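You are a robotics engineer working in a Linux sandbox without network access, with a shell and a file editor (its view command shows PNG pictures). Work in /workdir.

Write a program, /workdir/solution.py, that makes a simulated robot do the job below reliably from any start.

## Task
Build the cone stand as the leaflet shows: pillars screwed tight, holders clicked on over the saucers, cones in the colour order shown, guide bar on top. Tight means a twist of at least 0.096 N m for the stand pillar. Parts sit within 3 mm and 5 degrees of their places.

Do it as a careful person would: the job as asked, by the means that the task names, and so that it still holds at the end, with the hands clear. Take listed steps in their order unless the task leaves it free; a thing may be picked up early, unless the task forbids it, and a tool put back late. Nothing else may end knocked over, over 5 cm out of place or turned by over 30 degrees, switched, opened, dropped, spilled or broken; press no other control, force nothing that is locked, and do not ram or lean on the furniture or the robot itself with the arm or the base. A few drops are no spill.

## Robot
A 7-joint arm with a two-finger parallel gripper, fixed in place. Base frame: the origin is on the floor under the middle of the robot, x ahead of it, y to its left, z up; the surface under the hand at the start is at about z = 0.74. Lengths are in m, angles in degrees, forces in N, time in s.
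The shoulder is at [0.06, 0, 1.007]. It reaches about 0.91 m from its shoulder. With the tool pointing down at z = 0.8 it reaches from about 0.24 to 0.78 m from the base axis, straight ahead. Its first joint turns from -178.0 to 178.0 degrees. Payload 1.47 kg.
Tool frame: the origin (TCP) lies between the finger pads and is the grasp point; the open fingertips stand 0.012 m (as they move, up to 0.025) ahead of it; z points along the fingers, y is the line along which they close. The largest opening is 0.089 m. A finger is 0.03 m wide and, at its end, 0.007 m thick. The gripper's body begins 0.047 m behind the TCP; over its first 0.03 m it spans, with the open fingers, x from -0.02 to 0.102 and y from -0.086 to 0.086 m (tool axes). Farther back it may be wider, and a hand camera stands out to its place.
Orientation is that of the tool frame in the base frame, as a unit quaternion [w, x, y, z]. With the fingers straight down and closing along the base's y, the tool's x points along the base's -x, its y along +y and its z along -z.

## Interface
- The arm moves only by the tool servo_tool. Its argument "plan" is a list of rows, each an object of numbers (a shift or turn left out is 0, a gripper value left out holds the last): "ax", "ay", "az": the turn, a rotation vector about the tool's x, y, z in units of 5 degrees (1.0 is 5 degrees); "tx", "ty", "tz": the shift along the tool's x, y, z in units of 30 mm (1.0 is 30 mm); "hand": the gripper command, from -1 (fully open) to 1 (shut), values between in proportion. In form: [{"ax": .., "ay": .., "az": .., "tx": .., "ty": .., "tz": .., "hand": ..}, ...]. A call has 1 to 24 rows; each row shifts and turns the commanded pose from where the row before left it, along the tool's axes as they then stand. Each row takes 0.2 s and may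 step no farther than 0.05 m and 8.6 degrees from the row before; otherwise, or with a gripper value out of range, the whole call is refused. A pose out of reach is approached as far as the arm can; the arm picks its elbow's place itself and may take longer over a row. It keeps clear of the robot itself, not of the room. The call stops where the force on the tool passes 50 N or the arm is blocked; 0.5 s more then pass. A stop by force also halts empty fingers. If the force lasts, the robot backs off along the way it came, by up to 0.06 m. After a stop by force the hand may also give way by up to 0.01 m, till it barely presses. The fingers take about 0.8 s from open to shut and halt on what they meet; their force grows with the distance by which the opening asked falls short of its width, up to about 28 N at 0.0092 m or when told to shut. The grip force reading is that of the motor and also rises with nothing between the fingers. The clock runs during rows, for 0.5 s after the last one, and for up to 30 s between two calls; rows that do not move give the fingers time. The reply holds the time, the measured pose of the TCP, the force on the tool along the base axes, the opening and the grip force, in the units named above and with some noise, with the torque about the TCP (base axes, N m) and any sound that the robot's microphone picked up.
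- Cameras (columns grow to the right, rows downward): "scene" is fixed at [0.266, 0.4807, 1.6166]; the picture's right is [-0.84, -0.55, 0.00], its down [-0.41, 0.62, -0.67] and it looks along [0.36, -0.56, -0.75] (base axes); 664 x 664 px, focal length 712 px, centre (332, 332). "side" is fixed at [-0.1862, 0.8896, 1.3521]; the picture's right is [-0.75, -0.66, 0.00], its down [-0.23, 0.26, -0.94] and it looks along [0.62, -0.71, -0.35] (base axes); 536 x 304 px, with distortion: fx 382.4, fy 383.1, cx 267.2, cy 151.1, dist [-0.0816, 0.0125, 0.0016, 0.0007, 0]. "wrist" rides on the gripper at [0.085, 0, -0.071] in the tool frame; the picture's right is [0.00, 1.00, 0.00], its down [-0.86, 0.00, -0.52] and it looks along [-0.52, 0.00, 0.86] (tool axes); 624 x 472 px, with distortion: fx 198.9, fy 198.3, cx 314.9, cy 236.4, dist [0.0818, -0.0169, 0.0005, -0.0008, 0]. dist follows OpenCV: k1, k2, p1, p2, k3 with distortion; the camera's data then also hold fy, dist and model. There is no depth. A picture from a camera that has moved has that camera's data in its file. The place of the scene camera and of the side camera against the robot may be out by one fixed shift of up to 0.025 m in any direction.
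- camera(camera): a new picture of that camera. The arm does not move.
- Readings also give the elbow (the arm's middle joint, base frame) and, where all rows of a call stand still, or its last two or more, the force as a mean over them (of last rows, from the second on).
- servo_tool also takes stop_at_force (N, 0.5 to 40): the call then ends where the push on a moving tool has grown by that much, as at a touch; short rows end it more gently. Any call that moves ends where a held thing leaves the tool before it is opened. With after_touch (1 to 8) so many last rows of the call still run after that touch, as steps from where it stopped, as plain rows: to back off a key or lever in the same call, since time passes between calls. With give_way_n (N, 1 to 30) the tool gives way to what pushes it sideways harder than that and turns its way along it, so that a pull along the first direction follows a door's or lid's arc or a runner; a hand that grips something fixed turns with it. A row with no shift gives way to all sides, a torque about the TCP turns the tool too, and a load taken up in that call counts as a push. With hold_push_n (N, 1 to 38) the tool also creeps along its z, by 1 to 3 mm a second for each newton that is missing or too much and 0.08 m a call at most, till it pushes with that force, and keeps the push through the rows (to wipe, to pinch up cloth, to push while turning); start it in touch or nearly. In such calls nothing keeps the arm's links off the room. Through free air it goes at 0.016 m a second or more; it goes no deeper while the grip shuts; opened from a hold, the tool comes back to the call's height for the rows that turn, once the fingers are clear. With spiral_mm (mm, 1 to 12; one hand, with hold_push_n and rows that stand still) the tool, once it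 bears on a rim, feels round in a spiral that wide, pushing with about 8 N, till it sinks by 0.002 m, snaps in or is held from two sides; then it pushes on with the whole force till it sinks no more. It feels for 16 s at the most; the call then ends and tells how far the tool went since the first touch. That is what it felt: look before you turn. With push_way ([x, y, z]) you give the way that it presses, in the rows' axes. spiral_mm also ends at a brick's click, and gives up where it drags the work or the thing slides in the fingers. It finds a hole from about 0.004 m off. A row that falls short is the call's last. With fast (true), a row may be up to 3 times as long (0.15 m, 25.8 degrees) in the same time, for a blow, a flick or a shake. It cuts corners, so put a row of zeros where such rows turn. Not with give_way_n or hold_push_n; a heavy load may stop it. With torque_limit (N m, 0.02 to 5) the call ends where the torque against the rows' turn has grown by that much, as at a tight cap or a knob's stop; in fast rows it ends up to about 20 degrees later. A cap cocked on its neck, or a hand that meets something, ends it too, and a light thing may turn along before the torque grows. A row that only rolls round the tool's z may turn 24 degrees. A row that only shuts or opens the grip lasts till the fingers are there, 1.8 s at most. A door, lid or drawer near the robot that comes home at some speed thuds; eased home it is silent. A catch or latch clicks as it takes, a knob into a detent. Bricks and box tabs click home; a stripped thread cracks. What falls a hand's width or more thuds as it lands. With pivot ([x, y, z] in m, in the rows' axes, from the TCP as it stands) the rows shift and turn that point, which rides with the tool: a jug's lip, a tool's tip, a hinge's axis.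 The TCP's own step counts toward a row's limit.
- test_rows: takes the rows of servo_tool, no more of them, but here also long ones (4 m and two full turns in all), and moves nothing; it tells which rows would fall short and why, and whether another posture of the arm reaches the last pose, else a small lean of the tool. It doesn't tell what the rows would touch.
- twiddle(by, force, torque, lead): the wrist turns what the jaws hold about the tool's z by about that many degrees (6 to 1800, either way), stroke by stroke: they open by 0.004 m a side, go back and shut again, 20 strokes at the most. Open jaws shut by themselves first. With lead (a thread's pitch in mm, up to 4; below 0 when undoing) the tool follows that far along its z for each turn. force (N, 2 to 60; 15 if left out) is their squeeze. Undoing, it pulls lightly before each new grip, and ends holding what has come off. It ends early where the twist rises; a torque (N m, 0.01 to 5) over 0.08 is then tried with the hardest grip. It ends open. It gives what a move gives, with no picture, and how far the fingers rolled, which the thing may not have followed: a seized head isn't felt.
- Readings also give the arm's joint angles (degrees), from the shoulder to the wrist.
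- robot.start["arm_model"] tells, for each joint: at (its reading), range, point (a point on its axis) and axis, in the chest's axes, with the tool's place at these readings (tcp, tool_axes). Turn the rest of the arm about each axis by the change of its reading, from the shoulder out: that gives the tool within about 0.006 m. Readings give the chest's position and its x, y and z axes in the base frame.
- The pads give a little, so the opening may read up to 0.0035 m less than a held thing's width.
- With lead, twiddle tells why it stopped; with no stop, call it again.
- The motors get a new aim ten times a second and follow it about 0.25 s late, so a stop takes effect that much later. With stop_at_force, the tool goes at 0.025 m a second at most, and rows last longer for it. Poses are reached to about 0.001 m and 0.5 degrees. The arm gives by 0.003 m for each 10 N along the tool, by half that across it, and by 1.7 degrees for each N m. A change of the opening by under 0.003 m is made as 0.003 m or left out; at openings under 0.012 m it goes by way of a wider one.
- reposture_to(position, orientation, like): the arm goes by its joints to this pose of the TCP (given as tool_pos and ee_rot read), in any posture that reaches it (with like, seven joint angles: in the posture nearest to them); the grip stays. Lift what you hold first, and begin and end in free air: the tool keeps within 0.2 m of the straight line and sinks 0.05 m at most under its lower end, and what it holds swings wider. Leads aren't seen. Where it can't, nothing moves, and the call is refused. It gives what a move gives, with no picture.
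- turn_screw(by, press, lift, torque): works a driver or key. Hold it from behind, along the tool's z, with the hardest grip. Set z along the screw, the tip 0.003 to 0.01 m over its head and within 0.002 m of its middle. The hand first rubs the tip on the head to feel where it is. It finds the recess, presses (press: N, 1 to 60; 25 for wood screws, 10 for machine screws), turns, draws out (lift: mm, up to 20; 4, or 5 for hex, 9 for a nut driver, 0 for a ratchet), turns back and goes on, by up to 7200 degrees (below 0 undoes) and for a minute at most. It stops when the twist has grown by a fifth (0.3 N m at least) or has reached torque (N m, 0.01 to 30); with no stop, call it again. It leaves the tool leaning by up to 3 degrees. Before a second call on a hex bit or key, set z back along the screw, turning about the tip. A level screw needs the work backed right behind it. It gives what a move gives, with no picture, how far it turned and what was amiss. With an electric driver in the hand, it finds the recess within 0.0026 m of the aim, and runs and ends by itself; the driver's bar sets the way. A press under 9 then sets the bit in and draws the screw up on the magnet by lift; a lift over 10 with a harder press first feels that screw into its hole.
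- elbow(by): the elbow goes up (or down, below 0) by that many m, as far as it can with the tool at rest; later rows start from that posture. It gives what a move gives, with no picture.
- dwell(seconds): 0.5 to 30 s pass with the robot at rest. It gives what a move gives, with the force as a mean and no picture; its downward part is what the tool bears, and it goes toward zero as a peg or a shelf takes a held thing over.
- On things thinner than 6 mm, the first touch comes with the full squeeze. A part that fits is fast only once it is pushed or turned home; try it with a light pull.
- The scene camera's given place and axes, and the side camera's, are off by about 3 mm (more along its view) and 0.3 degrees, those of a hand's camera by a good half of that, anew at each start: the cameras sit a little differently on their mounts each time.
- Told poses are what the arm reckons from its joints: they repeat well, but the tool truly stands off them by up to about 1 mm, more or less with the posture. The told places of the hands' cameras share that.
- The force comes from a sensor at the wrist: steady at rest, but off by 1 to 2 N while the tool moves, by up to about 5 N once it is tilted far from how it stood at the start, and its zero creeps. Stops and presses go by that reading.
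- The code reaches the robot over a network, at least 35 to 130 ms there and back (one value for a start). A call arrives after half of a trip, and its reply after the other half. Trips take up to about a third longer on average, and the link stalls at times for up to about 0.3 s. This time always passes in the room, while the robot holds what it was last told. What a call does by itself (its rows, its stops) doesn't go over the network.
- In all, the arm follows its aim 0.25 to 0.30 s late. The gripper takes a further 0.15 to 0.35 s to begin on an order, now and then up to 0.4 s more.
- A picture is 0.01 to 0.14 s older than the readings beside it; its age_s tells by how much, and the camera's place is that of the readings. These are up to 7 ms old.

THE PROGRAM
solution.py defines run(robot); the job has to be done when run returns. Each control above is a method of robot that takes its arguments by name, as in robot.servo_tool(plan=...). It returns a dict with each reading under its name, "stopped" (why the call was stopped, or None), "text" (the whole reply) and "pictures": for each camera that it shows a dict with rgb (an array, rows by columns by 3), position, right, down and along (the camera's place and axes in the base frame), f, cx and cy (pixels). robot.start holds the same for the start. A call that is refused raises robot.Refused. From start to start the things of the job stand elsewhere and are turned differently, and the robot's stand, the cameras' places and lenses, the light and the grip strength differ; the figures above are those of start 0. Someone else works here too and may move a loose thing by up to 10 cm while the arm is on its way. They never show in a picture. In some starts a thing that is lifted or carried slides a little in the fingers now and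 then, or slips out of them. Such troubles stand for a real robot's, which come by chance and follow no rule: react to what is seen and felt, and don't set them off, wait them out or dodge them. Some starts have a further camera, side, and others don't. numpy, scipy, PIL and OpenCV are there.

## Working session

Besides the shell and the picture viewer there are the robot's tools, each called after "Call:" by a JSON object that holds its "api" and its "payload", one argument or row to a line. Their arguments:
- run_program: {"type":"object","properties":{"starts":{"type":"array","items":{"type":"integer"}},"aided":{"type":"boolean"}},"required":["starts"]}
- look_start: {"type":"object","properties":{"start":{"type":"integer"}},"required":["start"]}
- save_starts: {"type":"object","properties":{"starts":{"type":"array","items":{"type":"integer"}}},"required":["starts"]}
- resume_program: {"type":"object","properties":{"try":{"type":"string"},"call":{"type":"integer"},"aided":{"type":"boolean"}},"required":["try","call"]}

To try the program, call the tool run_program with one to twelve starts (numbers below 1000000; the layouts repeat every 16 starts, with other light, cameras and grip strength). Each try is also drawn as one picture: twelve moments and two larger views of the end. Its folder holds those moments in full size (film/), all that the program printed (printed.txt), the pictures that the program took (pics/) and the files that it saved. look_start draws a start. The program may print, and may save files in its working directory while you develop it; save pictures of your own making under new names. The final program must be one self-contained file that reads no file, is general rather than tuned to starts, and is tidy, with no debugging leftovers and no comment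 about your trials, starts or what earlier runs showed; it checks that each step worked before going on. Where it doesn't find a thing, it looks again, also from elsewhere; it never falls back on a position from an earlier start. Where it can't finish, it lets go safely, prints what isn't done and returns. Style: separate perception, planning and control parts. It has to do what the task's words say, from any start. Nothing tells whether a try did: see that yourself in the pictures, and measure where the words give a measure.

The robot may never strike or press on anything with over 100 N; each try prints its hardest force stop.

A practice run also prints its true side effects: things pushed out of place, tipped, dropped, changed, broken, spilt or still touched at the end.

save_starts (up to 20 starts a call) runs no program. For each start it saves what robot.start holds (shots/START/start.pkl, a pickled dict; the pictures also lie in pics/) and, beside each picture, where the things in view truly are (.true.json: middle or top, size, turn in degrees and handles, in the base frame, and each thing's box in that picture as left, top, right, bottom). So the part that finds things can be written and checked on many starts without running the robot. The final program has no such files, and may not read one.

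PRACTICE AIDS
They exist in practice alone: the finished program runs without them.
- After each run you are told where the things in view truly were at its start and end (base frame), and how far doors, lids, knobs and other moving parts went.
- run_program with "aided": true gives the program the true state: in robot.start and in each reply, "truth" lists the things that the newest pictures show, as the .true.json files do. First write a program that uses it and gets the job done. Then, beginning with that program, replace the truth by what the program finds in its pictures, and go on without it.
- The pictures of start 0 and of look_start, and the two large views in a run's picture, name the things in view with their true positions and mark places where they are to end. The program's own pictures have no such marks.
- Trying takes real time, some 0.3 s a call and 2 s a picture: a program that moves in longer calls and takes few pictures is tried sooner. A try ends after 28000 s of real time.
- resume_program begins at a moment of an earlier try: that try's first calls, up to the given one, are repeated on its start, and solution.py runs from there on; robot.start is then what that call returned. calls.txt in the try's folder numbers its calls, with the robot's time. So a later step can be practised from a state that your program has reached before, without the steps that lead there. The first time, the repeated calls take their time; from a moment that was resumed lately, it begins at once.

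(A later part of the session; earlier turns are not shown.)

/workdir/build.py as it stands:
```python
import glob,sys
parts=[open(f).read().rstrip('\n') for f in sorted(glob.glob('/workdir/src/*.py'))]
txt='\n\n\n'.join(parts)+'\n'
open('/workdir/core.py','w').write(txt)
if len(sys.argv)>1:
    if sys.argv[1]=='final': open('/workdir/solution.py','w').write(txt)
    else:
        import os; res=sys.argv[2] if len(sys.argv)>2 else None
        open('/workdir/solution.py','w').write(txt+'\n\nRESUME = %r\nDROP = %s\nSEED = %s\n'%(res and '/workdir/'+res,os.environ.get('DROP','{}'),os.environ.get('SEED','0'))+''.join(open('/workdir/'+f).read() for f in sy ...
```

```bash
cd /workdir && tail -c +29001 src/d_perception.py
```

```text
 np.abs(solid.normals[:, 2]))
        if -0.005 < gaps[side] < radius:
            tilt = np.arctan2(solid.corners[:, 2].max(), max(gaps[side], 0) + radius)
            downhill = bearing(plate.pose[:3, :3] @ solid.normals[side])
            yield (shift(*foot[:2], TABLE + radius * np.sin(tilt)) @ turn("z", downhill)
                   @ turn("y", np.degrees(tilt)))


def settle(thing, views, others):
    """Takes the thing to rest on what is under it, unless the views speak against that."""
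    level = level_under(thing.middle, others) if thing.kind.loose else TABLE
    flat = Thing(thing.kind, laid_flat(thing, level), slack=FLAT)
    corners = apply(flat.pose, thing.kind.corners) + 0.004 * UP
    sunk = thing.kind.loose and any(other.gap(corners).min() < -0.002
                                    for other in others if not other.kind.loose)
    rests = [flat] if abs(flat.middle[2] - thing.middle[2]) < 0.006 and not sunk else []
    if thing.kind.name == "saucer":
        rests += [Thing(thing.kind, frame, slack=(0.0005, 1.0)) for frame in propped_poses(thing, others)]
    for rest in rests:
        fit({rest: resting_stiffness(rest)}, views, others, reaches=(0.003, 0.002, 0.001, 0.001))
    best = max(rests, key=lambda rest: rest.match, default=thing)
    alike = angle_between(best.pose[:3, 2], thing.pose[:3, 2]) < 6
    if best.match > (0.7 if alike else 0.9) * thing.match or not thing.kind.loose:
        thing.pose, thing.match, thing.slack = best.pose, best.match, best.slack


def find(kind, count, slices, known, earlier, may_have_fallen):
    """Up to count things of a kind, apart from the known things. Earlier poses serve as hints."""
    seeds = [(1.0, rest, place) for rest, place in search(kind, slices, 2 * count + 1)]
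    if kind.name == "pillar":
        seeds += [(1.4, kind.rests[0], board.pose @ shift(*peg))
                  for board in known if board.kind.name == "pillar board" for peg in PEGS]
    starts = [(favour, Thing(kind, place @ turn("z", flip) @ rest.frame, slack=rest.slack), known)
              for favour, rest, place in seeds for flip in rest.flips]
    unmounted = [thing for thing in known if thing.seat is None]  # a part may sit over mounted ones
    starts += [(1.1, Thing(kind, thing.pose, slack=thing.slack), unmounted) for thing in earlier]
    if may_have_fallen:
        starts += [(0.9, thing, unmounted) for thing in search_fallen(kind, slices.views, known, count + 4)]
    trials = []
    for favour, thing, rivals in starts:
        views = best_views(thing, slices.views)
        if views and not clashes(thing, rivals):
            fit({thing: resting_stiffness(thing)}, views, known)
            if thing.match > kind.least_match and not clashes(thing, rivals):
                trials.append((favour * thing.match, thing, views))
    found = []
    for _, thing, views in sorted(trials, key=lambda trial: -trial[0]):
        if len(found) < count and not clashes(thing, found):
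            settle(thing, views, known)
            found.append(thing)
    return found


def lettering_in_front(base, views):
    """Whether the base's lettering lies along its frame's -y edge rather than along its +y edge."""
    strip = np.dstack(np.meshgrid(np.arange(-0.1, 0.1, 0.001), np.arange(0.041, 0.048, 0.001), [BASE_TOP]))
    ink = []
    for side in (-1, 1):
        wiggles = []
        for view in best_views(base, views):
            pixels, seen = view.project(apply(base.pose, strip * (1, side, 1)))
            shades = np.log(sample(view.contrast[..., 2], pixels) + 4)
            wiggles.append(np.abs(shades[:, 2:] - shades[:, :-2])[seen[:, 2:] & seen[:, :-2]])
        ink.append(np.median(np.concatenate(wiggles)))
    return ink[0] > ink[1]


def read_colour_order(leaflet, views):
    """The cones' colours from left to right in the leaflet's drawing of the finished stand."""
    panel = np.dstack(np.meshgrid(np.arange(0.005, 0.097, 0.001), np.arange(0.04, 0.095, 0.001), [0.0]))
    amounts = np.zeros((len(CONE_COLOURS),) + panel.shape[:2])
    for view in views:
        pixels, seen = view.project(apply(leaflet.pose @ LEAFLET_FACE, panel))
        if seen.all():
            amounts += [sample(view.likely[colour], pixels) for colour in CONE_COLOURS]
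    columns = ndimage.gaussian_filter1d(amounts.sum(axis=1), 4, axis=1)
    places = columns.argmax(axis=1)
    if columns.max(axis=1).min() < 3 or np.diff(np.sort(places)).min() < 10:
        return None
    return [CONE_COLOURS[k] for k in np.argsort(places)]


class Scene:
    """What is known of the things on the table and in the hand."""

    def __init__(self):
        self.things = []
        self.held = self.in_tool = self.as_grasped = None
        self.doubted = []  # places at which a thing seemed to be gone
        self.bare_table = self.cloth_height = np.zeros((len(GRID_X), len(GRID_Y)))

    def one(self, name):
        return next((thing for thing in self.things if thing.kind.name == name), None)

    def loose(self, name):
        return [thing for thing in self.things if thing.kind.name == name and thing.seat is None]

    def mounted(self, name=None):
        return [thing for thing in self.things
                if thing.seat is not None and name in (None, thing.kind.name)]

    def missing(self):
        return [kind.name for kind in KINDS.values()
                if sum(thing.kind is kind for thing in self.things) < kind.count]

    def take_stock(self, views, hints=()):
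        """Finds anew every thing that is neither mounted nor held; hints are where one may have fallen."""
        slices, known = Slices(views), []
        held = [self.held] if self.held else []
        for kind in KINDS.values():
            count = kind.count - sum(thing.kind is kind for thing in self.mounted() + held)
            earlier = [thing for thing in self.loose(kind.name) if thing is not self.held]
            hinted = [hint for hint in hints if hint.kind is kind]
            found = find(kind, count, slices, known, earlier + hinted, bool(hinted)) if count else []
            if held and kind.loose:  # what it hides is taken to be still there
                found = (found + [thing for thing in earlier if not clashes(thing, found)])[:count]
            if earlier and not kind.loose:
                for thing in found:
                    turned = earlier[0].pose[:3, 0] @ thing.pose[:3, 0] < 0 and kind.plate
                    earlier[0].pose = thing.pose @ turn("z", 180 * turned)
                found = earlier
            known += found
            if kind.name == "base":
                self.follow_base()
                known += self.mounted()
        self.things = known + held
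        self.bare_table = slices.at("table", 0.0) > 0.3
        self.cloth_height = np.max([height * (slices.at("cloth", height) > 0.5)
                                    for height in (0.012, 0.026, 0.04, 0.055)], axis=0)

    def calibrate(self, views):
        """Fits the camera's mount on the large flat things, and tells the base's front."""
        plates = [thing for thing in self.things if thing.kind.plate]
        for _ in range(2):
            for thing in plates:
                thing.pose = laid_flat(thing, TABLE)
            priors = {thing: resting_stiffness(thing) for thing in plates}
            fit(priors, views, self.things, calibrate=True)
        base = self.one("base")
        if not lettering_in_front(base, views):
            base.pose = base.pose @ turn("z", 180)

    def follow_base(self):
        for thing in self.mounted():
            thing.pose = self.one("base").pose @ thing.seat

    def doubt(self, thing):
        """Notes that a thing seems gone; False if it seemed so before and was found there again."""
        first = all(np.linalg.norm(thing.middle - place) > 0.005 for place in self.doubted)
        self.doubted.append(thing.middle)
        return first

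    def moved_part(self, view):
        """A loose part whose place now shows bare ground, or None."""
        for part in self.things:
            if part.kind.loose and part.seat is None and part is not self.held:
                if bare_rim(part, view, self.things)[0] > 0.85 and self.doubt(part):
                    return part
        return None

    def adopt(self, thing, fitted, view):
        """Gives a thing its fitted pose, unless the view leaves a doubt that it is still there."""
        others = [other for other in self.things if other is not thing]
        if not is_shown(fitted, view, others) and self.doubt(thing):
            return False
        thing.pose, thing.match = fitted.pose, fitted.match
        return True

    def track_base(self, views):
        """Fits the base anew from close views; False if the last one does not show it there."""
        base = self.one("base")
        trial = base.pose, resting_stiffness(base, 0.005, 10.0), COARSE
        shown = self.adopt(base, best_fit(base, [trial], views, self.things), views[-1])
        self.follow_base()
        return shown

    def refine(self, part, views):
        """Fits a loose part anew from close views; False if the last one does not show it there."""
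        height, tilt = np.minimum(part.slack, (0.0015, 4.0))
        frames = [part.pose] + [shift(*offset) @ part.pose for offset in lathe((0.005, 0), sides=4)]
        trials = [(frame, stiffness(frame, (0.003, 0.003, height), (tilt, tilt, 8.0)), FINE)
                  for frame in frames]
        return self.adopt(part, best_fit(part, trials, views, self.things), views[-1])

    def tell_ends(self, part, views):
        """Swaps a part's ends if close views show that they were mixed up; True if it did."""
        swapped, others = turned_over(part), [thing for thing in self.things if thing is not part]
        if part.kind.name == "saucer":
            contrast = wall_contrast(part, views[-1])
            wrong = contrast is not None and (contrast > HOLLOW_CONTRAST) == (part.attitude == "upturned")
        else:
            wrong = (part.kind.name == "pillar" and part.attitude == "lying"
                     and pin_support(swapped, views, others) > 1.5 * pin_support(part, views, others) + 0.03)
        if wrong:
            part.pose = swapped.pose
        return wrong

    def confirm_seated(self, part, seat, view):
        """Whether a part that was let go is seen on its seat, rather than beside or over it."""
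        seated = self.one("base").pose @ seat
        trial = seated, stiffness(seated, (0.0015, 0.0015, 0.0005), (0.5, 0.5, 1.0)), FINE
        best = best_fit(part, [trial], [view], self.things)
        part.match, part.slack = best.match, (0.003, 6.0)
        others = [other for other in self.things if other is not part]
        return is_shown(best, view, others) and distance(best.pose, seated) < 0.004

    def grasp(self, part, tool):
        """Notes a part as held; the pads have centred it and squared it up between them."""
        frame = inverse(tool) @ part.pose @ pose(part.kind.middle)
        way = frame[:3, 0 if part.kind.name == "bar" else 2]
        if abs(way[1]) < 0.7:
            swing = np.cross(way, unit(way * (1, 0, 1)))
        else:
            swing = np.cross(way, (0, np.sign(way[1]), 0))
        centred = pose(frame[:3, 3] * (1, 0, 1), cv2.Rodrigues(swing)[0] @ frame[:3, :3])
        self.held = part
        self.in_tool = self.as_grasped = centred @ pose(-part.kind.middle)

    def release(self, tool):
        self.held.pose = tool @ self.in_tool
        self.held = None

    def note_sag(self, tool, sag):
        """The held part has been felt to hang that much lower than was thought."""
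        self.in_tool = inverse(tool) @ shift(z=-sag) @ tool @ self.in_tool

    def track_held(self, view):
        """Checks the held part's pose in the tool: it can slide and swing between the pads."""
        held, tool = self.held, view.tool
        pads = shift(z=fingertip_reach(view.opening) - 0.008)
        slips = [shift(x=-0.004), shift(x=0.004)] + [shift(z=z) for z in (0.004, 0.009, 0.016, 0.024)]
        slips += [pads @ turn("y", angle) @ inverse(pads) for angle in (-8, 8)]
        frame = tool @ self.in_tool
        firm = stiffness(frame, (0.0003, 0.0003, 0.0003), (0.2, 0.3, 0.2), tool)
        slack = stiffness(frame, (0.003, 0.0003, 0.004), (0.5, 6.0, 0.5), tool)
        trials = [(frame, firm, FINE[2:]), (frame, slack, COARSE), (frame, slack, FINE)]
        trials += [(tool @ slip @ self.in_tool, slack, FINE) for slip in slips]
        least_depth = apply(self.as_grasped, held.kind.middle)[2] - 0.0015  # it cannot slide upwards
        best = best_fit(held, trials, [view], self.things,
                        lambda copy: apply(inverse(tool), copy.middle)[2] > least_depth)
        held.pose, held.match, held.support = best.pose, best.match, best.support
        self.in_tool = inverse(tool) @ held.pose
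```

```bash
cd /workdir && ls; ls runs | tail -20; cat lg.sh dl.sh; cat dev.py
```

```text
__pycache__
a.log
b.log
build.py
c.log
core.py
dev.py
dev_pil.py
dl.sh
dv.py
e1.py
e10.py
e11.py
e12.py
e12b.py
e13.py
e14.py
e15.py
e16.py
e17.py
e18.py
e19.py
e2.py
e20.py
e21.py
e22.py
e23.py
e24.py
e25.py
e26.py
e27.py
e28.py
e29.py
e3.py
e30.py
e31.py
e32.py
e33.py
e34.py
e35.py
e36.py
e37.py
e38.py
e39.py
e4.py
e5.py
e6.py
e7.py
e8.py
e9.py
joints.txt
lg.sh
lib0.py
log.txt
p1.py
p2.py
p3.py
pics
runs
shots
solution.py
src
src_ctx3
src_ctx4
start0
tools.py
v
025_start14
025_start15
025_start18
025_start22
026_start10
026_start2
026_start5
026_start6
026_start8
026_start9
027_start12
027_start13
027_start14
027_start15
028_start0
028_start1
028_start14
028_start15
028_start3
028_start4
#!/bin/bash
# compact log view
cut -c1-${W:-230} $1/log.txt | grep -v "servo_tool {} " | grep -v CHECKPOINT | sed -E "s/ +/ /g; s/servo_tool \{'stop_at_force': ([0-9.]+)\}/guard\1/; s/stopped in row [0-9]+: //; s/'//g; s/ True / /"
#!/bin/bash
# drops and troubles of a run, with what was found and picked next
for d in "$@"; do echo "== $d"; W=200 ./lg.sh $d | awk '/DROPPED|TROUBLE/{ if($0!~/test drop/) print; n=1; next} n&&/STOCK/{s=1; if($0!~/missing \[\]/) print; next} s&&(/MISSED/||(/ err /&&!/ v[0-9]/&&!/tilt 0\/0/)){print; next} n&&/PICK/{print; n=0; s=0}' | sed -E 's/^ [0-9]+ [0-9.]+ +(saucer|holder|pillar|bar|red|teal|yellow|MISSED)/      \1/; s/^ ([0-9]+) [0-9.]+/\1/' | cut -c1-${C:-110}; done
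# ---------------- development logging (not part of the final program) ----------------
import pickle as _pk, time as _time, traceback as _tb, os as _os
_JL = open('joints.txt', 'w', buffering=1); _LOG = open('log.txt', 'w', buffering=1); _ST = dict(n=0, truth=[], calls=0, clock=0, t0=_time.time())
_TR = []
def L(*a): print('%4d %6.1f' % (_ST['calls'], _ST['clock']), *a, file=_LOG)
_NM = {'leaflet': 'leaflet', 'pillar board': 'pillar parts', 'cone board': 'cone parts', 'base': 'stand base', 'pillar': 'stand pillar', 'bar': 'bar', 'saucer': 'saucer', 'holder': 'holder'}
def _err(t):
    c = [x for x in _ST['truth'] if _NM.get(t.kind.name, 'overlocker') in x['name']]
    if not c: return '%s m%.2f at %s tilt %.0f' % (t.kind.name, t.match, t.middle.round(3), t.tilt)
    b = min(c, key=lambda x: np.linalg.norm(x['centre'] - t.middle))
    y = ' yaw %.1f' % (wrap(2 * (bearing(t.pose[:, 0]) - b['yaw'])) / 2) if t.kind.name in ('base', 'bar') else ''
    return '%s m%.2f err %s tilt %.0f/%s%s' % (t.kind.name, t.match, ((t.middle - b['centre']) * 1000).round(1), t.tilt, b['tilt'], y)
class _Robot:
    def __init__(s, r): s.r = r; s.start = r.start; s.Refused = r.Refused
    def __getattr__(s, name):
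        def call(**k):
            if _ST['calls'] > 1600 or _time.time() - _ST['t0'] > 5000: raise RuntimeError('watchdog')
            o = _drop(s, name, k) or getattr(s.r, name)(**k); _JL.write('%d %s %s %s\n' % (_ST['calls'] + 1, name, o.get('tool_pos'), o.get('joint angles'))); _ST['calls'] += 1; _ST['clock'] = o.get('clock', _ST['clock'])
            if name == 'camera':
                _ST['truth'] = o.get('truth', []); _TR.append(_ST['truth']); _ST['pic'] = o['pictures']['wrist']
            else:
                extra = [l for l in o['text'].split('\n') if not l.startswith(('clock', 'tool_pos', 'ee_rot', 'force', 'mean', 'wrist', 'width', 'grasp', 'joint', 'elbow', 'chest', 'truth', 'stops so far'))]
                if extra or name != 'servo_tool' or set(k) - {'plan'} or 'hand' in k['plan'][0]:
                    L('    ', name, {a: b for a, b in k.items() if a not in ('plan', 'push_way', 'position', 'orientation', 'like')}, o.get('tool_pos'), 'F', o.get('force'), 'w', o.get('width'), 'J2 %.0f J3 %.0f J7 %.0f' % (o['joint angles'][1], o['joint angles'][2], o['joint angles'][6]), re.sub(r'stops so far: \d+, the hardest at \d+ N', '', ' | '.join(extra)).replace('the force on the tool changed by as much as was asked; the commanded pose now lies on the row\'s line, as far along as the tool got','TOUCH')[:330])
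            return o
        return call
_DROPPED = collections.Counter(); _RNG = []
def _drop(s, name, k):
    B = _ST.get('B')
    if not _RNG: _RNG.append(np.random.default_rng(int(s.start['pictures']['wrist']['rgb'].sum()) + SEED))
    if not (B and B.scene.held and _ST.get('fuse') and name == 'servo_tool' and 'tx' in k['plan'][0]): return None
    n = _ST['fuse'] - 1; _ST['fuse'] = max(_ST['fuse'] - len(k['plan']), 0)
    if _ST['fuse']: return None
    fam = family(B.scene.held.kind); _DROPPED[fam] += 1; rows = [dict(r) for r in k['plan'][:n + 3]]
    rows[n]['hand'] = float(np.clip(1 - 2 * (B.arm.opening + 0.012) / OPEN, -1, 1))
    s.r.servo_tool(**dict(k, plan=rows)); o = s.r.servo_tool(plan=[{'hand': 1.0}]); _ST['calls'] += 1
    L('DROPPED', B.scene.held.kind.name, o['tool_pos'])
    return dict(o, stopped='test drop')
def _arm_fuse(s, r, part, tool):
    p, most = DROP.get(family(part.kind), (0, 0)); _ST['fuse'] = 0
    if _DROPPED[family(part.kind)] < most and _RNG[0].random() < p: _ST['fuse'] = int(_RNG[0].integers(2, 46))
def _wrap(cls, name, before=None, after=None):
    f = getattr(cls, name)
    def g(s, *a, **k):
        if before: before(s, *a)
        r = f(s, *a, **k)
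        if after: after(s, r, *a)
        return r
    setattr(cls, name, g)
def _state(sc): return dict(things=[(t.kind.name, t.pose, t.slack, t.seat, t is sc.held) for t in sc.things], in_tool=sc.in_tool)
def _looked(s, v):
    B = _ST['B']; _ST['n'] += 1
    _pk.dump(dict(pic=_ST['pic'], tcp=s.tool[:3, 3], tool=s.tool, opening=s.opening, truth=_ST['truth'], error=s.camera.error, mount=s.camera.mount, table=s.camera.table_colour, **_state(B.scene)), open('v%03d.pkl' % _ST['n'], 'wb'))
    _pk.dump(dict(error=s.camera.error, mount=s.camera.mount, table=s.camera.table_colour, colours=B.colours, bare=B.scene.bare_table, cloth=np.float32(B.scene.cloth_height), **_state(B.scene)), open('s%04d.pkl' % _ST['calls'], 'wb')) if False else None
_wrap(Arm, 'view', after=_looked); _wrap(Scene, 'grasp', after=_arm_fuse)
_wrap(Scene, 'track_base', after=lambda s, r, v: L('  v%d track' % _ST['n'], r, _err(s.one('base'))))
_wrap(Scene, 'refine', after=lambda s, r, t, v: L('  v%d refine' % _ST['n'], r, _err(t)))
_wrap(Scene, 'confirm_seated', after=lambda s, r, t, *a: L('  v%d seated' % _ST['n'], r, _err(t)))
def _pre(s, v): _ST['pre'] = _err(Thing(s.held.kind, v.tool @ s.in_tool))
_wrap(Scene, 'track_held', before=_pre, after=lambda s, r, v: L('  v%d held' % _ST['n'], 's%.2f' % s.held.support, _err(s.held), '<-', _ST['pre'].split('err')[-1]))
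def _stock(s, r, v, *a):
    L('STOCK v%d-%d missing' % (_ST['n'] - len(v) + 1, _ST['n']), s.missing(), 'base %.2f' % s.one('base').match if s.one('base') else '')
    T = {(x['name'], *np.round(np.array(x['centre']) / .01)): x for tr in _TR[-len(v):] for x in tr}; keep = _ST['truth']; _ST['truth'] = list(T.values())
    for t in s.things:
        if t.kind.loose and t.seat is None and t is not s.held and (a and any(h.kind is t.kind for h in a[0]) or t.match < 0.2): L('     ', _err(t), t.middle.round(3))
    for x in T.values():
        if any(n in x['name'] for n in ('saucer', 'cone holder', 'overlocker cone', 'stand pillar', 'guide bar')) and not s.held and min(np.linalg.norm(t.middle - x['centre']) for t in s.things if t.kind.loose) > .006: L('      MISSED', x['name'], x['centre'], x['tilt'])
    _ST['truth'] = keep
_wrap(Scene, 'take_stock', after=_stock)
def _side(s, r, t, v):
    if t.kind.name == 'saucer': L('  ends', r, np.round(wall_contrast(t, v[-1]) or -1, 2))
    if t.kind.name == 'pillar' and t.attitude == 'lying': L('  ends', r, [round(pin_support(x, v, [o for o in s.things if o is not t]), 2) for x in (t, turned_over(t))])
_wrap(Scene, 'tell_ends', after=_side)
def _mv(s, m, *a): L('PICK', m.part.kind.name, m.part.middle.round(3), 'rest' if m.goals else 'mount', 'cost %.1f lean %.0f w %.3f' % (m.cost, angle_between(m.pick[:3, 2], -UP), m.grip.width))
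_wrap(Builder, 'pick', before=_mv)
_wrap(Arm, 'lower', after=lambda s, r, g, *a: L('   lowered, left %.1f mm, xy off %s' % (r * 1000, ((s.tool - g)[:2, 3] * 1000).round(1))))
def _ckpt(s, *a):
    sc = s.scene; c = s.arm.camera
    _pk.dump(dict(error=c.error, mount=c.mount, table=c.table_colour, colours=s.colours, bare=sc.bare_table, cloth=np.float32(sc.cloth_height), **_state(sc)), open('c%04d.pkl' % _ST['calls'], 'wb')); L('CHECKPOINT')
_wrap(Builder, 'advance', before=_ckpt)
_TS = []
def _ti(s, *a):
    Exception.__init__(s, *a); L('TROUBLE', *a); _TS.append(a[0])
    if not ('test drop' in a[0] or DROP and 'slipped' in a[0]): print('%d T' % _ST['calls'], a[0].replace('a move was stopped: ', '')[:50])
    if len(_TS) > 2 and len(set(_TS[-3:])) == 1 and 'no part' in a[0] or len(_TS) > 5 and len(set(_TS[-6:])) < 3 and not any('drop' in x or 'slipped' in x for x in _TS[-6:]): raise RuntimeError('stuck')
Trouble.__init__ = _ti
def _restore(B, f):
    d = _pk.load(open(f, 'rb')); c = B.arm.camera; c.error, c.mount, c.table_colour = d['error'], d['mount'], d['table']
    B.colours = d['colours']; B.scene.bare_table, B.scene.cloth_height = d['bare'], d['cloth']
    B.scene.things = [Thing(KINDS[k], P, slack=sl, seat=se) for k, P, sl, se, h in d['things']]
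    B.explore = lambda: None
_run = run
if DROP: MOST_TROUBLES = 30
def run(robot):
    robot = _Robot(robot)
    if RESUME:
        _ST['calls'] = int(RESUME[-8:-4])
        if 'wrist' not in robot.start.get('pictures', {}): robot.start = dict(robot.start, pictures=robot.r.camera(camera='wrist')['pictures']); _ST['calls'] += 1
    def made(s, *a):
        _ST['B'] = s
        if RESUME: _restore(s, RESUME)
    _wrap(Builder, '__init__', after=made)
    try: _run(robot)
    except Exception: _tb.print_exc(file=_LOG); print(_tb.format_exc().strip().split('\n')[-1][:150])
    L('END real %.0f s cpu %.0f' % (_time.time() - _ST['t0'], _time.process_time())); print('end', _ST['calls'], dict(_DROPPED))
```

```bash
cd /workdir && ls runs/028_start1 | head -30; W=200 ./lg.sh runs/028_start1 | tail -70 | head -50
```

```text
c0019.pkl
c0052.pkl
c0086.pkl
c0114.pkl
c0134.pkl
c0160.pkl
c0179.pkl
c0200.pkl
c0219.pkl
c0251.pkl
c0280.pkl
calls.txt
film
film.png
joints.txt
log.txt
pics
printed.txt
solution.py
v001.pkl
v002.pkl
v003.pkl
v004.pkl
v005.pkl
v006.pkl
v007.pkl
v008.pkl
v009.pkl
v010.pkl
v011.pkl
 234 653.8 DROPPED holder [0.6235, -0.1553, 0.8699]
 235 657.6 guard4.0 [0.6235, -0.1553, 0.8699] F [-0.5, -0.5, -0.1] w 0.0 J2 29 J3 1 J7 123 
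 235 657.6 lowered, left 3.1 mm, xy off [-0.2 0.6]
 236 658.8 guard5.0 [0.6236, -0.1558, 0.878] F [-0.6, -0.6, -0.1] w 0.0 J2 29 J3 1 J7 123 
 236 658.8 TROUBLE the holder has slipped
 251 684.3 STOCK v68-73 missing [] base 0.54
 251 684.3 holder m0.32 err [ 0.5 -0. -0.5] tilt 96/96 [ 0.517 -0.242 0.754]
 251 684.3 holder m0.29 err [ 0.4 0.1 -0.9] tilt 1/1 [ 0.621 -0.159 0.814]
 251 684.3 holder m0.29 err [-0.1 -0.2 -0.5] tilt 96/96 [ 0.563 -0.368 0.763]
 251 684.3 PICK holder [ 0.621 -0.159 0.814] mount cost 1.1 lean 13 w 0.029
 254 702.7 v74 refine holder m0.23 err [ 0.4 -0.1 -0.9] tilt 1/1
 256 704.5 v75 refine holder m0.22 err [ 0.5 -0.1 -0.9] tilt 1/1
 260 710.5 guard4.0 [0.6214, -0.1593, 0.839] F [-1.1, -0.4, -0.1] w 0.0486 J2 25 J3 -11 J7 35 
 260 710.5 lowered, left -0.8 mm, xy off [-0.4 -0.3]
 262 715.2 guard5.0 [0.6219, -0.1597, 0.8802] F [-1.0, -0.5, -0.2] w 0.0293 J2 21 J3 -11 J7 35 
 263 715.2 v76 held s0.22 holder m0.28 err [ 0.2 0.4 -0.1] tilt 1/1 <- [ 0.2 0.4 -0.1] tilt 1/1
 265 716.5 v77 held s0.22 holder m0.27 err [ 0.3 0.7 -1.2] tilt 0/1 <- [ 0.3 0.7 -1.2] tilt 0/1
 265 716.5 v77 track base m0.46 err [ 0.1 -0.2 -0.1] tilt 0/0 yaw -0.1
 266 719.2 guard4.0 [0.6214, -0.1597, 0.8667] F [-1.1, -0.3, 0.2] w 0.0293 J2 21 J3 -10 J7 33 
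 266 719.2 lowered, left 0.5 mm, xy off [-0.2 -0.3]
 267 719.2 v78 held s0.23 holder m0.28 err [ 0. 0.5 -0.6] tilt 0/1 <- [ 0.1 0.5 -0.6] tilt 0/1
 267 719.2 v78 track base m0.48 err [ 0.2 -0.2 -0.1] tilt 0/0 yaw -0.1
 268 722.4 guard4.0 [0.6209, -0.1597, 0.8395] F [-1.1, -0.6, 0.2] w 0.0293 J2 24 J3 -10 J7 34 TOUCH
 268 722.4 lowered, left 32.3 mm, xy off [-0.8 -0.3]
 274 732.2 guard4.0 [0.6218, -0.1592, 0.8634] F [-0.8, 0.2, 1.9] w 0.0 J2 29 J3 -18 J7 83 TOUCH
 274 732.2 lowered, left 31.2 mm, xy off [0.5 0. ]
 275 735.2 servo_tool {hold_push_n: 15.0, give_way_n: 1.0} [0.6223, -0.1587, 0.8546] F [-1.7, 0.5, 14.5] w 0.0 J2 29 J3 -17 J7 83 
 276 738.2 servo_tool {hold_push_n: 22.0, give_way_n: 1.0} [0.6223, -0.1583, 0.8536] F [-1.0, 0.0, 22.0] w 0.0 J2 30 J3 -17 J7 83 
 277 741.2 servo_tool {hold_push_n: 28.0, give_way_n: 1.0} [0.6216, -0.1583, 0.8344] F [-0.3, -0.3, 27.0] w 0.0 J2 31 J3 -17 J7 82 heard: snap
 278 743.4 servo_tool {hold_push_n: 1.0, give_way_n: 1.0} [0.6178, -0.157, 0.8347] F [-0.5, -0.7, 1.0] w 0.0 J2 31 J3 -17 J7 82 
 280 745.2 v79 track base m0.54 err [-0.8 -0.1 -0.1] tilt 0/0 yaw 0.0
 280 745.2 PICK holder [ 0.563 -0.368 0.763] rest cost 4.4 lean 54 w 0.031
 284 758.5 v80 refine holder m0.24 err [-0.3 0.2 -0.5] tilt 96/96
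 286 760.5 v81 refine holder m0.27 err [-0.5 -0.1 -0.5] tilt 96/96
 287 764.2 guard4.0 [0.5564, -0.3582, 0.7792] F [-2.5, -2.2, -1.8] w 0.0509 J2 36 J3 -25 J7 158 
 287 764.2 lowered, left -0.1 mm, xy off [-0.2 -0.6]
 289 768.9 guard5.0 [0.5568, -0.3574, 0.8188] F [-2.4, -2.1, -2.0] w 0.0308 J2 31 J3 -28 J7 150 
 290 768.9 v82 held s0.37 holder m0.34 err [ 0.3 0.3 -0.4] tilt 96/96 <- [ 0.3 0.4 -0.4] tilt 96/96
 292 775.4 TROUBLE a move was stopped: out of reach
 293 777.0 guard5.0 [0.3547, -0.3299, 0.826] F [-0.4, 0.2, 0.9] w 0.0308 J2 68 J3 -73 J7 175 out of reach, approached as far as the arm can: row 5 (row 5: joint 6, 7 at 
 293 777.0 TROUBLE a move was stopped: out of reach
 294 778.6 guard5.0 [0.3531, -0.3292, 0.8404] F [-0.4, 0.6, 1.0] w 0.0308 J2 66 J3 -73 J7 175 out of reach, approached as far as the arm can: row 5 (row 5: joint 6, 7 at
 294 778.6 TROUBLE a move was stopped: out of reach
 295 780.0 guard5.0 [0.3511, -0.328, 0.8518] F [-0.4, 0.3, 0.9] w 0.0308 J2 63 J3 -73 J7 176 out of reach, approached as far as the arm can: row 4 (row 4: joint 6, 7 at 
 295 780.0 TROUBLE a move was stopped: out of reach
 296 781.4 guard5.0 [0.3497, -0.3271, 0.8625] F [-0.3, 0.4, 0.7] w 0.0308 J2 62 J3 -74 J7 176 out of reach, approached as far as the arm can: row 4 (row 4: joint 6, 7 at
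 296 781.4 TROUBLE a move was stopped: out of reach
 297 782.8 guard5.0 [0.3481, -0.3263, 0.8726] F [-0.2, 0.6, 0.7] w 0.0308 J2 61 J3 -75 J7 175 out of reach, approached as far as the arm can: row 4 (row 4: joint 6, 7 at
 297 782.8 TROUBLE a move was stopped: out of reach
Traceback (most recent call last):
```

```bash
cd /workdir && awk '$1>=280 && $1<=293' runs/028_start1/joints.txt; sed -n '289,293p' runs/028_start1/calls.txt | cut -c1-300; cat dv.py | head -60; cat e34.py
```

```text
280 camera None None
281 servo_tool [0.6175, -0.1572, 0.9045] [-0.8, 26.0, -18.2, 93.9, 9.0, 62.7, 83.5]
282 servo_tool [0.4824, -0.3035, 0.8895] [2.3, 4.5, -34.4, 137.1, -113.7, 23.9, 136.4]
283 servo_tool [0.5572, -0.3575, 0.8888] [-3.0, 21.6, -33.6, 117.7, -105.2, 14.0, 131.6]
284 camera None None
285 servo_tool [0.5564, -0.3574, 0.8193] [-6.2, 30.9, -29.0, 114.6, -121.4, 16.1, 152.1]
286 camera None None
287 servo_tool [0.5564, -0.3582, 0.7792] [-9.0, 36.1, -25.0, 112.7, -126.3, 19.1, 158.4]
288 servo_tool [0.5568, -0.358, 0.7796] [-9.0, 36.0, -24.9, 112.7, -126.4, 19.1, 158.5]
289 servo_tool [0.5568, -0.3574, 0.8188] [-7.2, 30.6, -27.7, 114.7, -120.6, 16.8, 150.4]
290 camera None None
291 servo_tool [0.3713, -0.3308, 0.8116] [-21.9, 51.6, -56.9, 101.9, -112.5, -72.9, 175.0]
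292 servo_tool [0.3571, -0.3307, 0.8113] [-19.4, 69.7, -71.8, 97.9, -99.2, -94.7, 175.5]
293 servo_tool [0.3547, -0.3299, 0.826] [-18.7, 68.0, -73.0, 99.0, -100.3, -95.2, 175.2]
289 768.9 s servo_tool
290 769.0 s camera
291 774.2 s servo_tool
292 775.4 s servo_tool
293 777.0 s servo_tool
import subprocess; subprocess.run(['python','/workdir/build.py'])
from tools import *
import core as S, time
from core import *
def toolpose(o): return pose(o['tool_pos'],qmat(o['ee_rot']))
def dviews(s,ns):
    o=load(s); cam=Camera(o['pictures']['wrist'],toolpose(o))
    return [oview(cam,ds(s,n)) for n in ns]
def oview(cam,o,w=None): return View(cam,o['pictures']['wrist'],o['tool_pos'],o.get('width',w or .089))
def dtruth(s):
    T={}
    for n in range(9):
        for t in ds(s,n)['truth']: T[(t['name'],round(t['centre'][0]/.02),round(t['centre'][1]/.02))]=t
    return list(T.values())
CC=dict(table=(0,120,0),wood=(200,140,60),white=(255,255,255),grey=(150,150,190),black=(0,0,0),cloth=(0,80,255),teal=(0,220,220),red=(255,0,0),yellow=(255,255,0))
def classes(v):
    im=sum(v.likely[k][...,None]*np.array(c) for k,c in CC.items())+(1-sum(v.likely[k] for k in CC))[...,None]*np.array([255,0,255])
    return np.uint8(np.clip(im*(0.5+0.5*v.free[...,None]),0,255))
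def draw(v,things,k=1,others=None):
    im=cv2.resize(v.rgb,None,fx=k,fy=k,interpolation=cv2.INTER_CUBIC)
    for t in things:
        for col,pts,ways,out,rim in outline(t,v,others if others is not None else things):
            for p,r in zip(v.project(apply(t.pose,pts))[0],rim):
                cv2.circle(im,(int((p[0]+.5)*k),int((p[1]+.5)*k)),0 if k<3 else 1,(255,0,255) if r else (0,255,255),-1)
    return im
def crop(v,t,things,size=300,margin=1.25):
    uv,ok=v.camera.project(apply(inverse(v.pose),apply(t.pose,t.kind.corners)))
    c=(uv.min(0)+uv.max(0))/2; h=min(400,max(np.ptp(uv,axis=0).max()*margin,20)); k=size/h
    M=np.array([[k,0,size/2-k*c[0]],[0,k,size/2-k*c[1]]]); im=cv2.warpAffine(v.rgb,M,(size,size),flags=cv2.INTER_CUBIC)
    for col,pts,ways,out,rim in outline(t,v,things):
        for p,r in zip(v.project(apply(t.pose,pts))[0]@M[:,:2].T+M[:,2],rim): cv2.circle(im,(int(round(p[0])),int(round(p[1]))),1,(255,0,255) if r else (0,255,255),-1)
    return im
def truethings(T,colours=None):
    out=[]
    for t in T:
        n=t['name']; c=np.array(t['centre'])
        k={'cone stand base':'base','cone saucer':'saucer','stand pillar':'pillar','thread guide bar':'bar','cone holder':'holder','overlocker cone':'red cone','cone stand leaflet':'leaflet','pillar parts board':'pillar board','cone parts board':'cone board'}.get(n)
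        if k is None or t['tilt']>3: continue
        K=KINDS[k]; yaw=t['yaw']+(90 if 'board' in k else 0)+(90 if k=='pillar' else 0)
        P=pose(c)@turn('z',yaw)@pose(-K.middle)
        if 'board' in k: P[2,3]=TABLE
        out.append(Thing(K,P))
    return out
def truecal(s):
    vs=dviews(s,range(9)); th=truethings(dtruth(s))
    use=[t for t in th if t.kind.name in('base','pillar board','bar')]
    fit({t:stiffness(t.pose,[.0003]*3,(.05,.05,.3)) for t in use},vs,th,calibrate=True)
    return vs,th
def rundir(r,s=None): return sorted(glob.glob(f'/workdir/runs/{r:03d}_start{"*" if s is None else s}'))[0]
def vload(r,n,s=None):
    d=pickle.load(open(f'{rundir(r,s)}/v{n:03d}.pkl','rb')); cam=Camera(d['pic'],d['tool']); cam.mount,cam.error,cam.table_colour=d['mount'],d['error'],d['table']
    v=View(cam,d['pic'],d['tcp'],d['opening']); sc=Scene()
    for k,P,sl,se,h in d['things']:
        t=Thing(KINDS[k],P,slack=sl,seat=se); sc.things.append(t)
        if h: sc.held=t; sc.in_tool=sc.as_grasped=d['in_tool']; t.pose=v.tool@sc.in_tool
    cs=sorted(glob.glob(f'{rundir(r,s)}/c0*.pkl'))
    if cs: c=pickle.load(open(cs[0],'rb')); sc.bare_table,sc.cloth_height=c['bare'],c['cloth']
    return v,sc,d
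from dv import *
def scene(s):
    th,b,c=pickle.load(open(f'v/s{s}.pkl','rb')); sc=Scene(); sc.things=[Thing(KINDS[k],P,slack=sl) for k,P,sl in th]; sc.bare_table,sc.cloth_height=b,c; return sc
def builder(sc):
    B=Builder.__new__(Builder); B.scene=sc; B.planner=Planner(sc); B.colours=list(CONE_COLOURS); return B
def simulate(B,tool,log,most=40):
    sc,pl=B.scene,B.planner; hs=[]
    for _ in range(most):
        if not B.open_steps(): return True
        seats=B.open_steps()[0]; first={n:s for n,s in seats[::-1]}
        ms=[pl.plan(p,s) for n,s in first.items() for p in sc.loose(n)]
        if not any(ms): log.append('NO PLAN '+seats[0][0]); return False
        m=min(filter(None,ms),key=lambda m:m.cost); p=m.part
        if pl.route(tool,lifted(m.pick,m.pick[2,3]+.11),m.opening) is None: log.append('NO ROUTE to'); return False
        p.pose=m.pick@m.grip.in_tool; sc.grasp(p,m.pick); goal=pl.goal_of(m)
        if goal is None: log.append('NO GOAL'); return False
        t=goal@inverse(sc.in_tool); nm=family(p.kind); e=0 if m.goals else ENTRY_HEIGHTS[nm]-m.seat[2,3]
        legs=pl.route(lifted(m.pick,m.pick[2,3]+.04),lifted(t,t[2,3]+e+.035),m.grip.width)
        if legs is None: log.append('NO ROUTE'); return False
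        low=max(apply(x@sc.in_tool,p.kind.corners)[:,2].min() for l in legs for x in l)-TABLE
        log.append('%s%s%.1f^%d'%(nm[:3],'*' if m.goals else '',m.cost,low*100))
        sc.release(t); p.pose=goal; tool=lifted(t,t[2,3]+.07)
        if not m.goals:
            p.seat=inverse(sc.one('base').pose)@goal
            if nm=='holder' and pl.press_pose(goal,p) is None: log.append('NO PRESS'); return False
        elif nm=='saucer' and 45<p.tilt<135: p.pose=on_table(p.kind,p.middle*(1,1,0)+UP*TABLE,0,0)
if __name__=='__main__':
  for s in map(int,sys.argv[1:]):
    log=[]; t0=time.time(); ok=simulate(builder(scene(s)),survey_pose(*SURVEY[0]),log); print(s,ok,'%.0fs'%(time.time()-t0),' '.join(log),flush=True)
```

```bash
cd /workdir; grep -l "elbow(" runs/*/solution.py | head; cat build.py; cat p1.py; nproc
```

```text
runs/018_start0/solution.py
import glob,sys
parts=[open(f).read().rstrip('\n') for f in sorted(glob.glob('/workdir/src/*.py'))]
txt='\n\n\n'.join(parts)+'\n'
open('/workdir/core.py','w').write(txt)
if len(sys.argv)>1:
    if sys.argv[1]=='final': open('/workdir/solution.py','w').write(txt)
    else:
        import os; res=sys.argv[2] if len(sys.argv)>2 else None
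        open('/workdir/solution.py','w').write(txt+'\n\nRESUME = %r\nDROP = %s\nSEED = %s\n'%(res and '/workdir/'+res,os.environ.get('DROP','{}'),os.environ.get('SEED','0'))+''.join(open('/workdir/'+f).read() for f in sys.argv[1].split(',')))
import re
def sub(f,a,b):
    t=open('src/'+f).read(); assert t.count(a)==1,(f,a,t.count(a)); open('src/'+f,'w').write(t.replace(a,b))
def between(f,a,b,new):
    t=open('src/'+f).read(); i=t.index(a); j=t.index(b,i) if b else len(t); open('src/'+f,'w').write(t[:i]+new+t[j:])
2
```

```bash
cd /workdir && python - <<'E'
import glob,re,numpy as np,ast
rows=[]
for d in sorted(glob.glob('runs/02[4-8]_start*')):
    try: L=open(d+'/joints.txt').read().split('\n')
    except: continue
    J=[]
    for l in L:
        m=re.match(r'(\d+) (\w+) (\[.*?\]) (\[.*\])',l)
        if m: J.append((int(m[1]),m[2],ast.literal_eval(m[4])))
    a=np.array([j[2] for j in J])
    print(d[5:],len(a),'|J3|max %.0f'%np.abs(a[:,2]).max(),'|J5|max %.0f'%np.abs(a[:,4]).max(),'J6min %.0f'%a[:,5].min(),'|J7|max %.0f'%np.abs(a[:,6]).max(),'reposture',sum(j[1]=='reposture_to' for j in J), 'n(J3>20)',(np.abs(a[:,2])>20).sum(),'n(J6<25)',(a[:,5]<25).sum())
E
```

```text
024_start10 487 |J3|max 69 |J5|max 64 J6min 21 |J7|max 162 reposture 4 n(J3>20) 135 n(J6<25) 2
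024_start11 287 |J3|max 144 |J5|max 105 J6min 15 |J7|max 175 reposture 4 n(J3>20) 63 n(J6<25) 7
024_start5 360 |J3|max 132 |J5|max 94 J6min 21 |J7|max 159 reposture 4 n(J3>20) 48 n(J6<25) 2
024_start6 91 |J3|max 32 |J5|max 20 J6min 34 |J7|max 159 reposture 2 n(J3>20) 10 n(J6<25) 0
024_start8 191 |J3|max 31 |J5|max 62 J6min 26 |J7|max 158 reposture 1 n(J3>20) 20 n(J6<25) 0
024_start9 100 |J3|max 32 |J5|max 24 J6min 27 |J7|max 165 reposture 1 n(J3>20) 5 n(J6<25) 0
025_start12 35 |J3|max 29 |J5|max 22 J6min 41 |J7|max 107 reposture 1 n(J3>20) 20 n(J6<25) 0
025_start13 44 |J3|max 53 |J5|max 31 J6min 39 |J7|max 110 reposture 2 n(J3>20) 15 n(J6<25) 0
025_start14 40 |J3|max 43 |J5|max 24 J6min 41 |J7|max 108 reposture 2 n(J3>20) 7 n(J6<25) 0
025_start15 41 |J3|max 56 |J5|max 32 J6min 41 |J7|max 105 reposture 2 n(J3>20) 17 n(J6<25) 0
025_start18 32 |J3|max 44 |J5|max 37 J6min 40 |J7|max 102 reposture 2 n(J3>20) 9 n(J6<25) 0
025_start22 41 |J3|max 23 |J5|max 17 J6min 41 |J7|max 102 reposture 1 n(J3>20) 14 n(J6<25) 0
026_start10 439 |J3|max 101 |J5|max 79 J6min 17 |J7|max 165 reposture 5 n(J3>20) 100 n(J6<25) 10
026_start2 366 |J3|max 147 |J5|max 67 J6min 12 |J7|max 160 reposture 5 n(J3>20) 92 n(J6<25) 15
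026_start5 531 |J3|max 134 |J5|max 93 J6min 21 |J7|max 175 reposture 4 n(J3>20) 72 n(J6<25) 2
026_start6 314 |J3|max 133 |J5|max 93 J6min 13 |J7|max 159 reposture 5 n(J3>20) 62 n(J6<25) 7
026_start8 365 |J3|max 147 |J5|max 88 J6min 12 |J7|max 176 reposture 7 n(J3>20) 107 n(J6<25) 16
026_start9 354 |J3|max 135 |J5|max 105 J6min 12 |J7|max 165 reposture 5 n(J3>20) 91 n(J6<25) 11
027_start12 408 |J3|max 100 |J5|max 70 J6min -2 |J7|max 160 reposture 4 n(J3>20) 93 n(J6<25) 11
027_start13 483 |J3|max 149 |J5|max 91 J6min 2 |J7|max 159 reposture 4 n(J3>20) 94 n(J6<25) 17
027_start14 1436 |J3|max 43 |J5|max 98 J6min 22 |J7|max 153 reposture 3 n(J3>20) 353 n(J6<25) 5
027_start15 124 |J3|max 32 |J5|max 25 J6min 30 |J7|max 161 reposture 2 n(J3>20) 14 n(J6<25) 0
028_start0 415 |J3|max 138 |J5|max 126 J6min 7 |J7|max 158 reposture 6 n(J3>20) 78 n(J6<25) 16
028_start1 212 |J3|max 75 |J5|max 126 J6min -96 |J7|max 176 reposture 2 n(J3>20) 25 n(J6<25) 23
028_start14 539 |J3|max 95 |J5|max 151 J6min -95 |J7|max 159 reposture 6 n(J3>20) 113 n(J6<25) 43
028_start15 450 |J3|max 63 |J5|max 73 J6min 21 |J7|max 161 reposture 5 n(J3>20) 146 n(J6<25) 4
028_start3 511 |J3|max 131 |J5|max 87 J6min 12 |J7|max 161 reposture 6 n(J3>20) 135 n(J6<25) 13
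028_start4 85 |J3|max 41 |J5|max 29 J6min 41 |J7|max 173 reposture 1 n(J3>20) 30 n(J6<25) 0
```

```bash
cd /workdir; grep -n "elbow(" -B3 -A3 runs/018_start0/solution.py | head -40; grep -n elbow runs/018_start0/log.txt runs/018_start0/printed.txt | cut -c1-330 | head
```

```text
1293-        self.note(self.robot.reposture_to(position=tool[:3, 3].tolist(), orientation=[w, x, y, z],
1294-                                          like=like))
1295-
1296:    def raise_elbow(self):
1297-        if abs(self.joints[2]) > 20:
1298:            self.note(self.robot.elbow(by=0.2))
1299-
1300-    def follow(self, poses, stride=0.04, **options):
1301-        """Moves through the poses; returns why it was stopped, or None."""
--
1372-        if legs is None:
1373-            raise Trouble("no clear way")
1374-        self.arm.move([tool for leg in legs for tool in leg + leg[-1:]])
1375:        self.arm.raise_elbow()
1376-
1377-    def first_survey(self):
1378-        self.arm.reposture(SURVEY[0])
runs/018_start0/log.txt:3:  14   31.5      elbow {'by': 0.2} [0.6446, -0.0789, 0.9954] F [0.0, -0.3, 0.0] w 0.0889 J3,7 22.0 94.4 out of reach, approached as far as the arm can: row 1
runs/018_start0/log.txt:4:  17   36.5      elbow {'by': 0.2} [0.6249, -0.0985, 0.9972] F [0.0, -0.3, 0.1] w 0.0889 J3,7 36.4 -4.4 out of reach, approached as far as the arm can: row 1
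runs/018_start0/log.txt:5:  20   42.0      elbow {'by': 0.2} [0.644, -0.1173, 0.9969] F [0.0, -0.2, -0.1] w 0.0889 J3,7 20.5 -101.5 out of reach, approached as far as the arm can: row 1
runs/018_start0/log.txt:16:  43   85.7      elbow {'by': 0.2} [0.6644, 0.0262, 0.9496] F [-0.1, -0.2, -1.0] w 0.0168 J3,7 25.3 -118.5 out of reach, approached as far as the arm can: row 1
```

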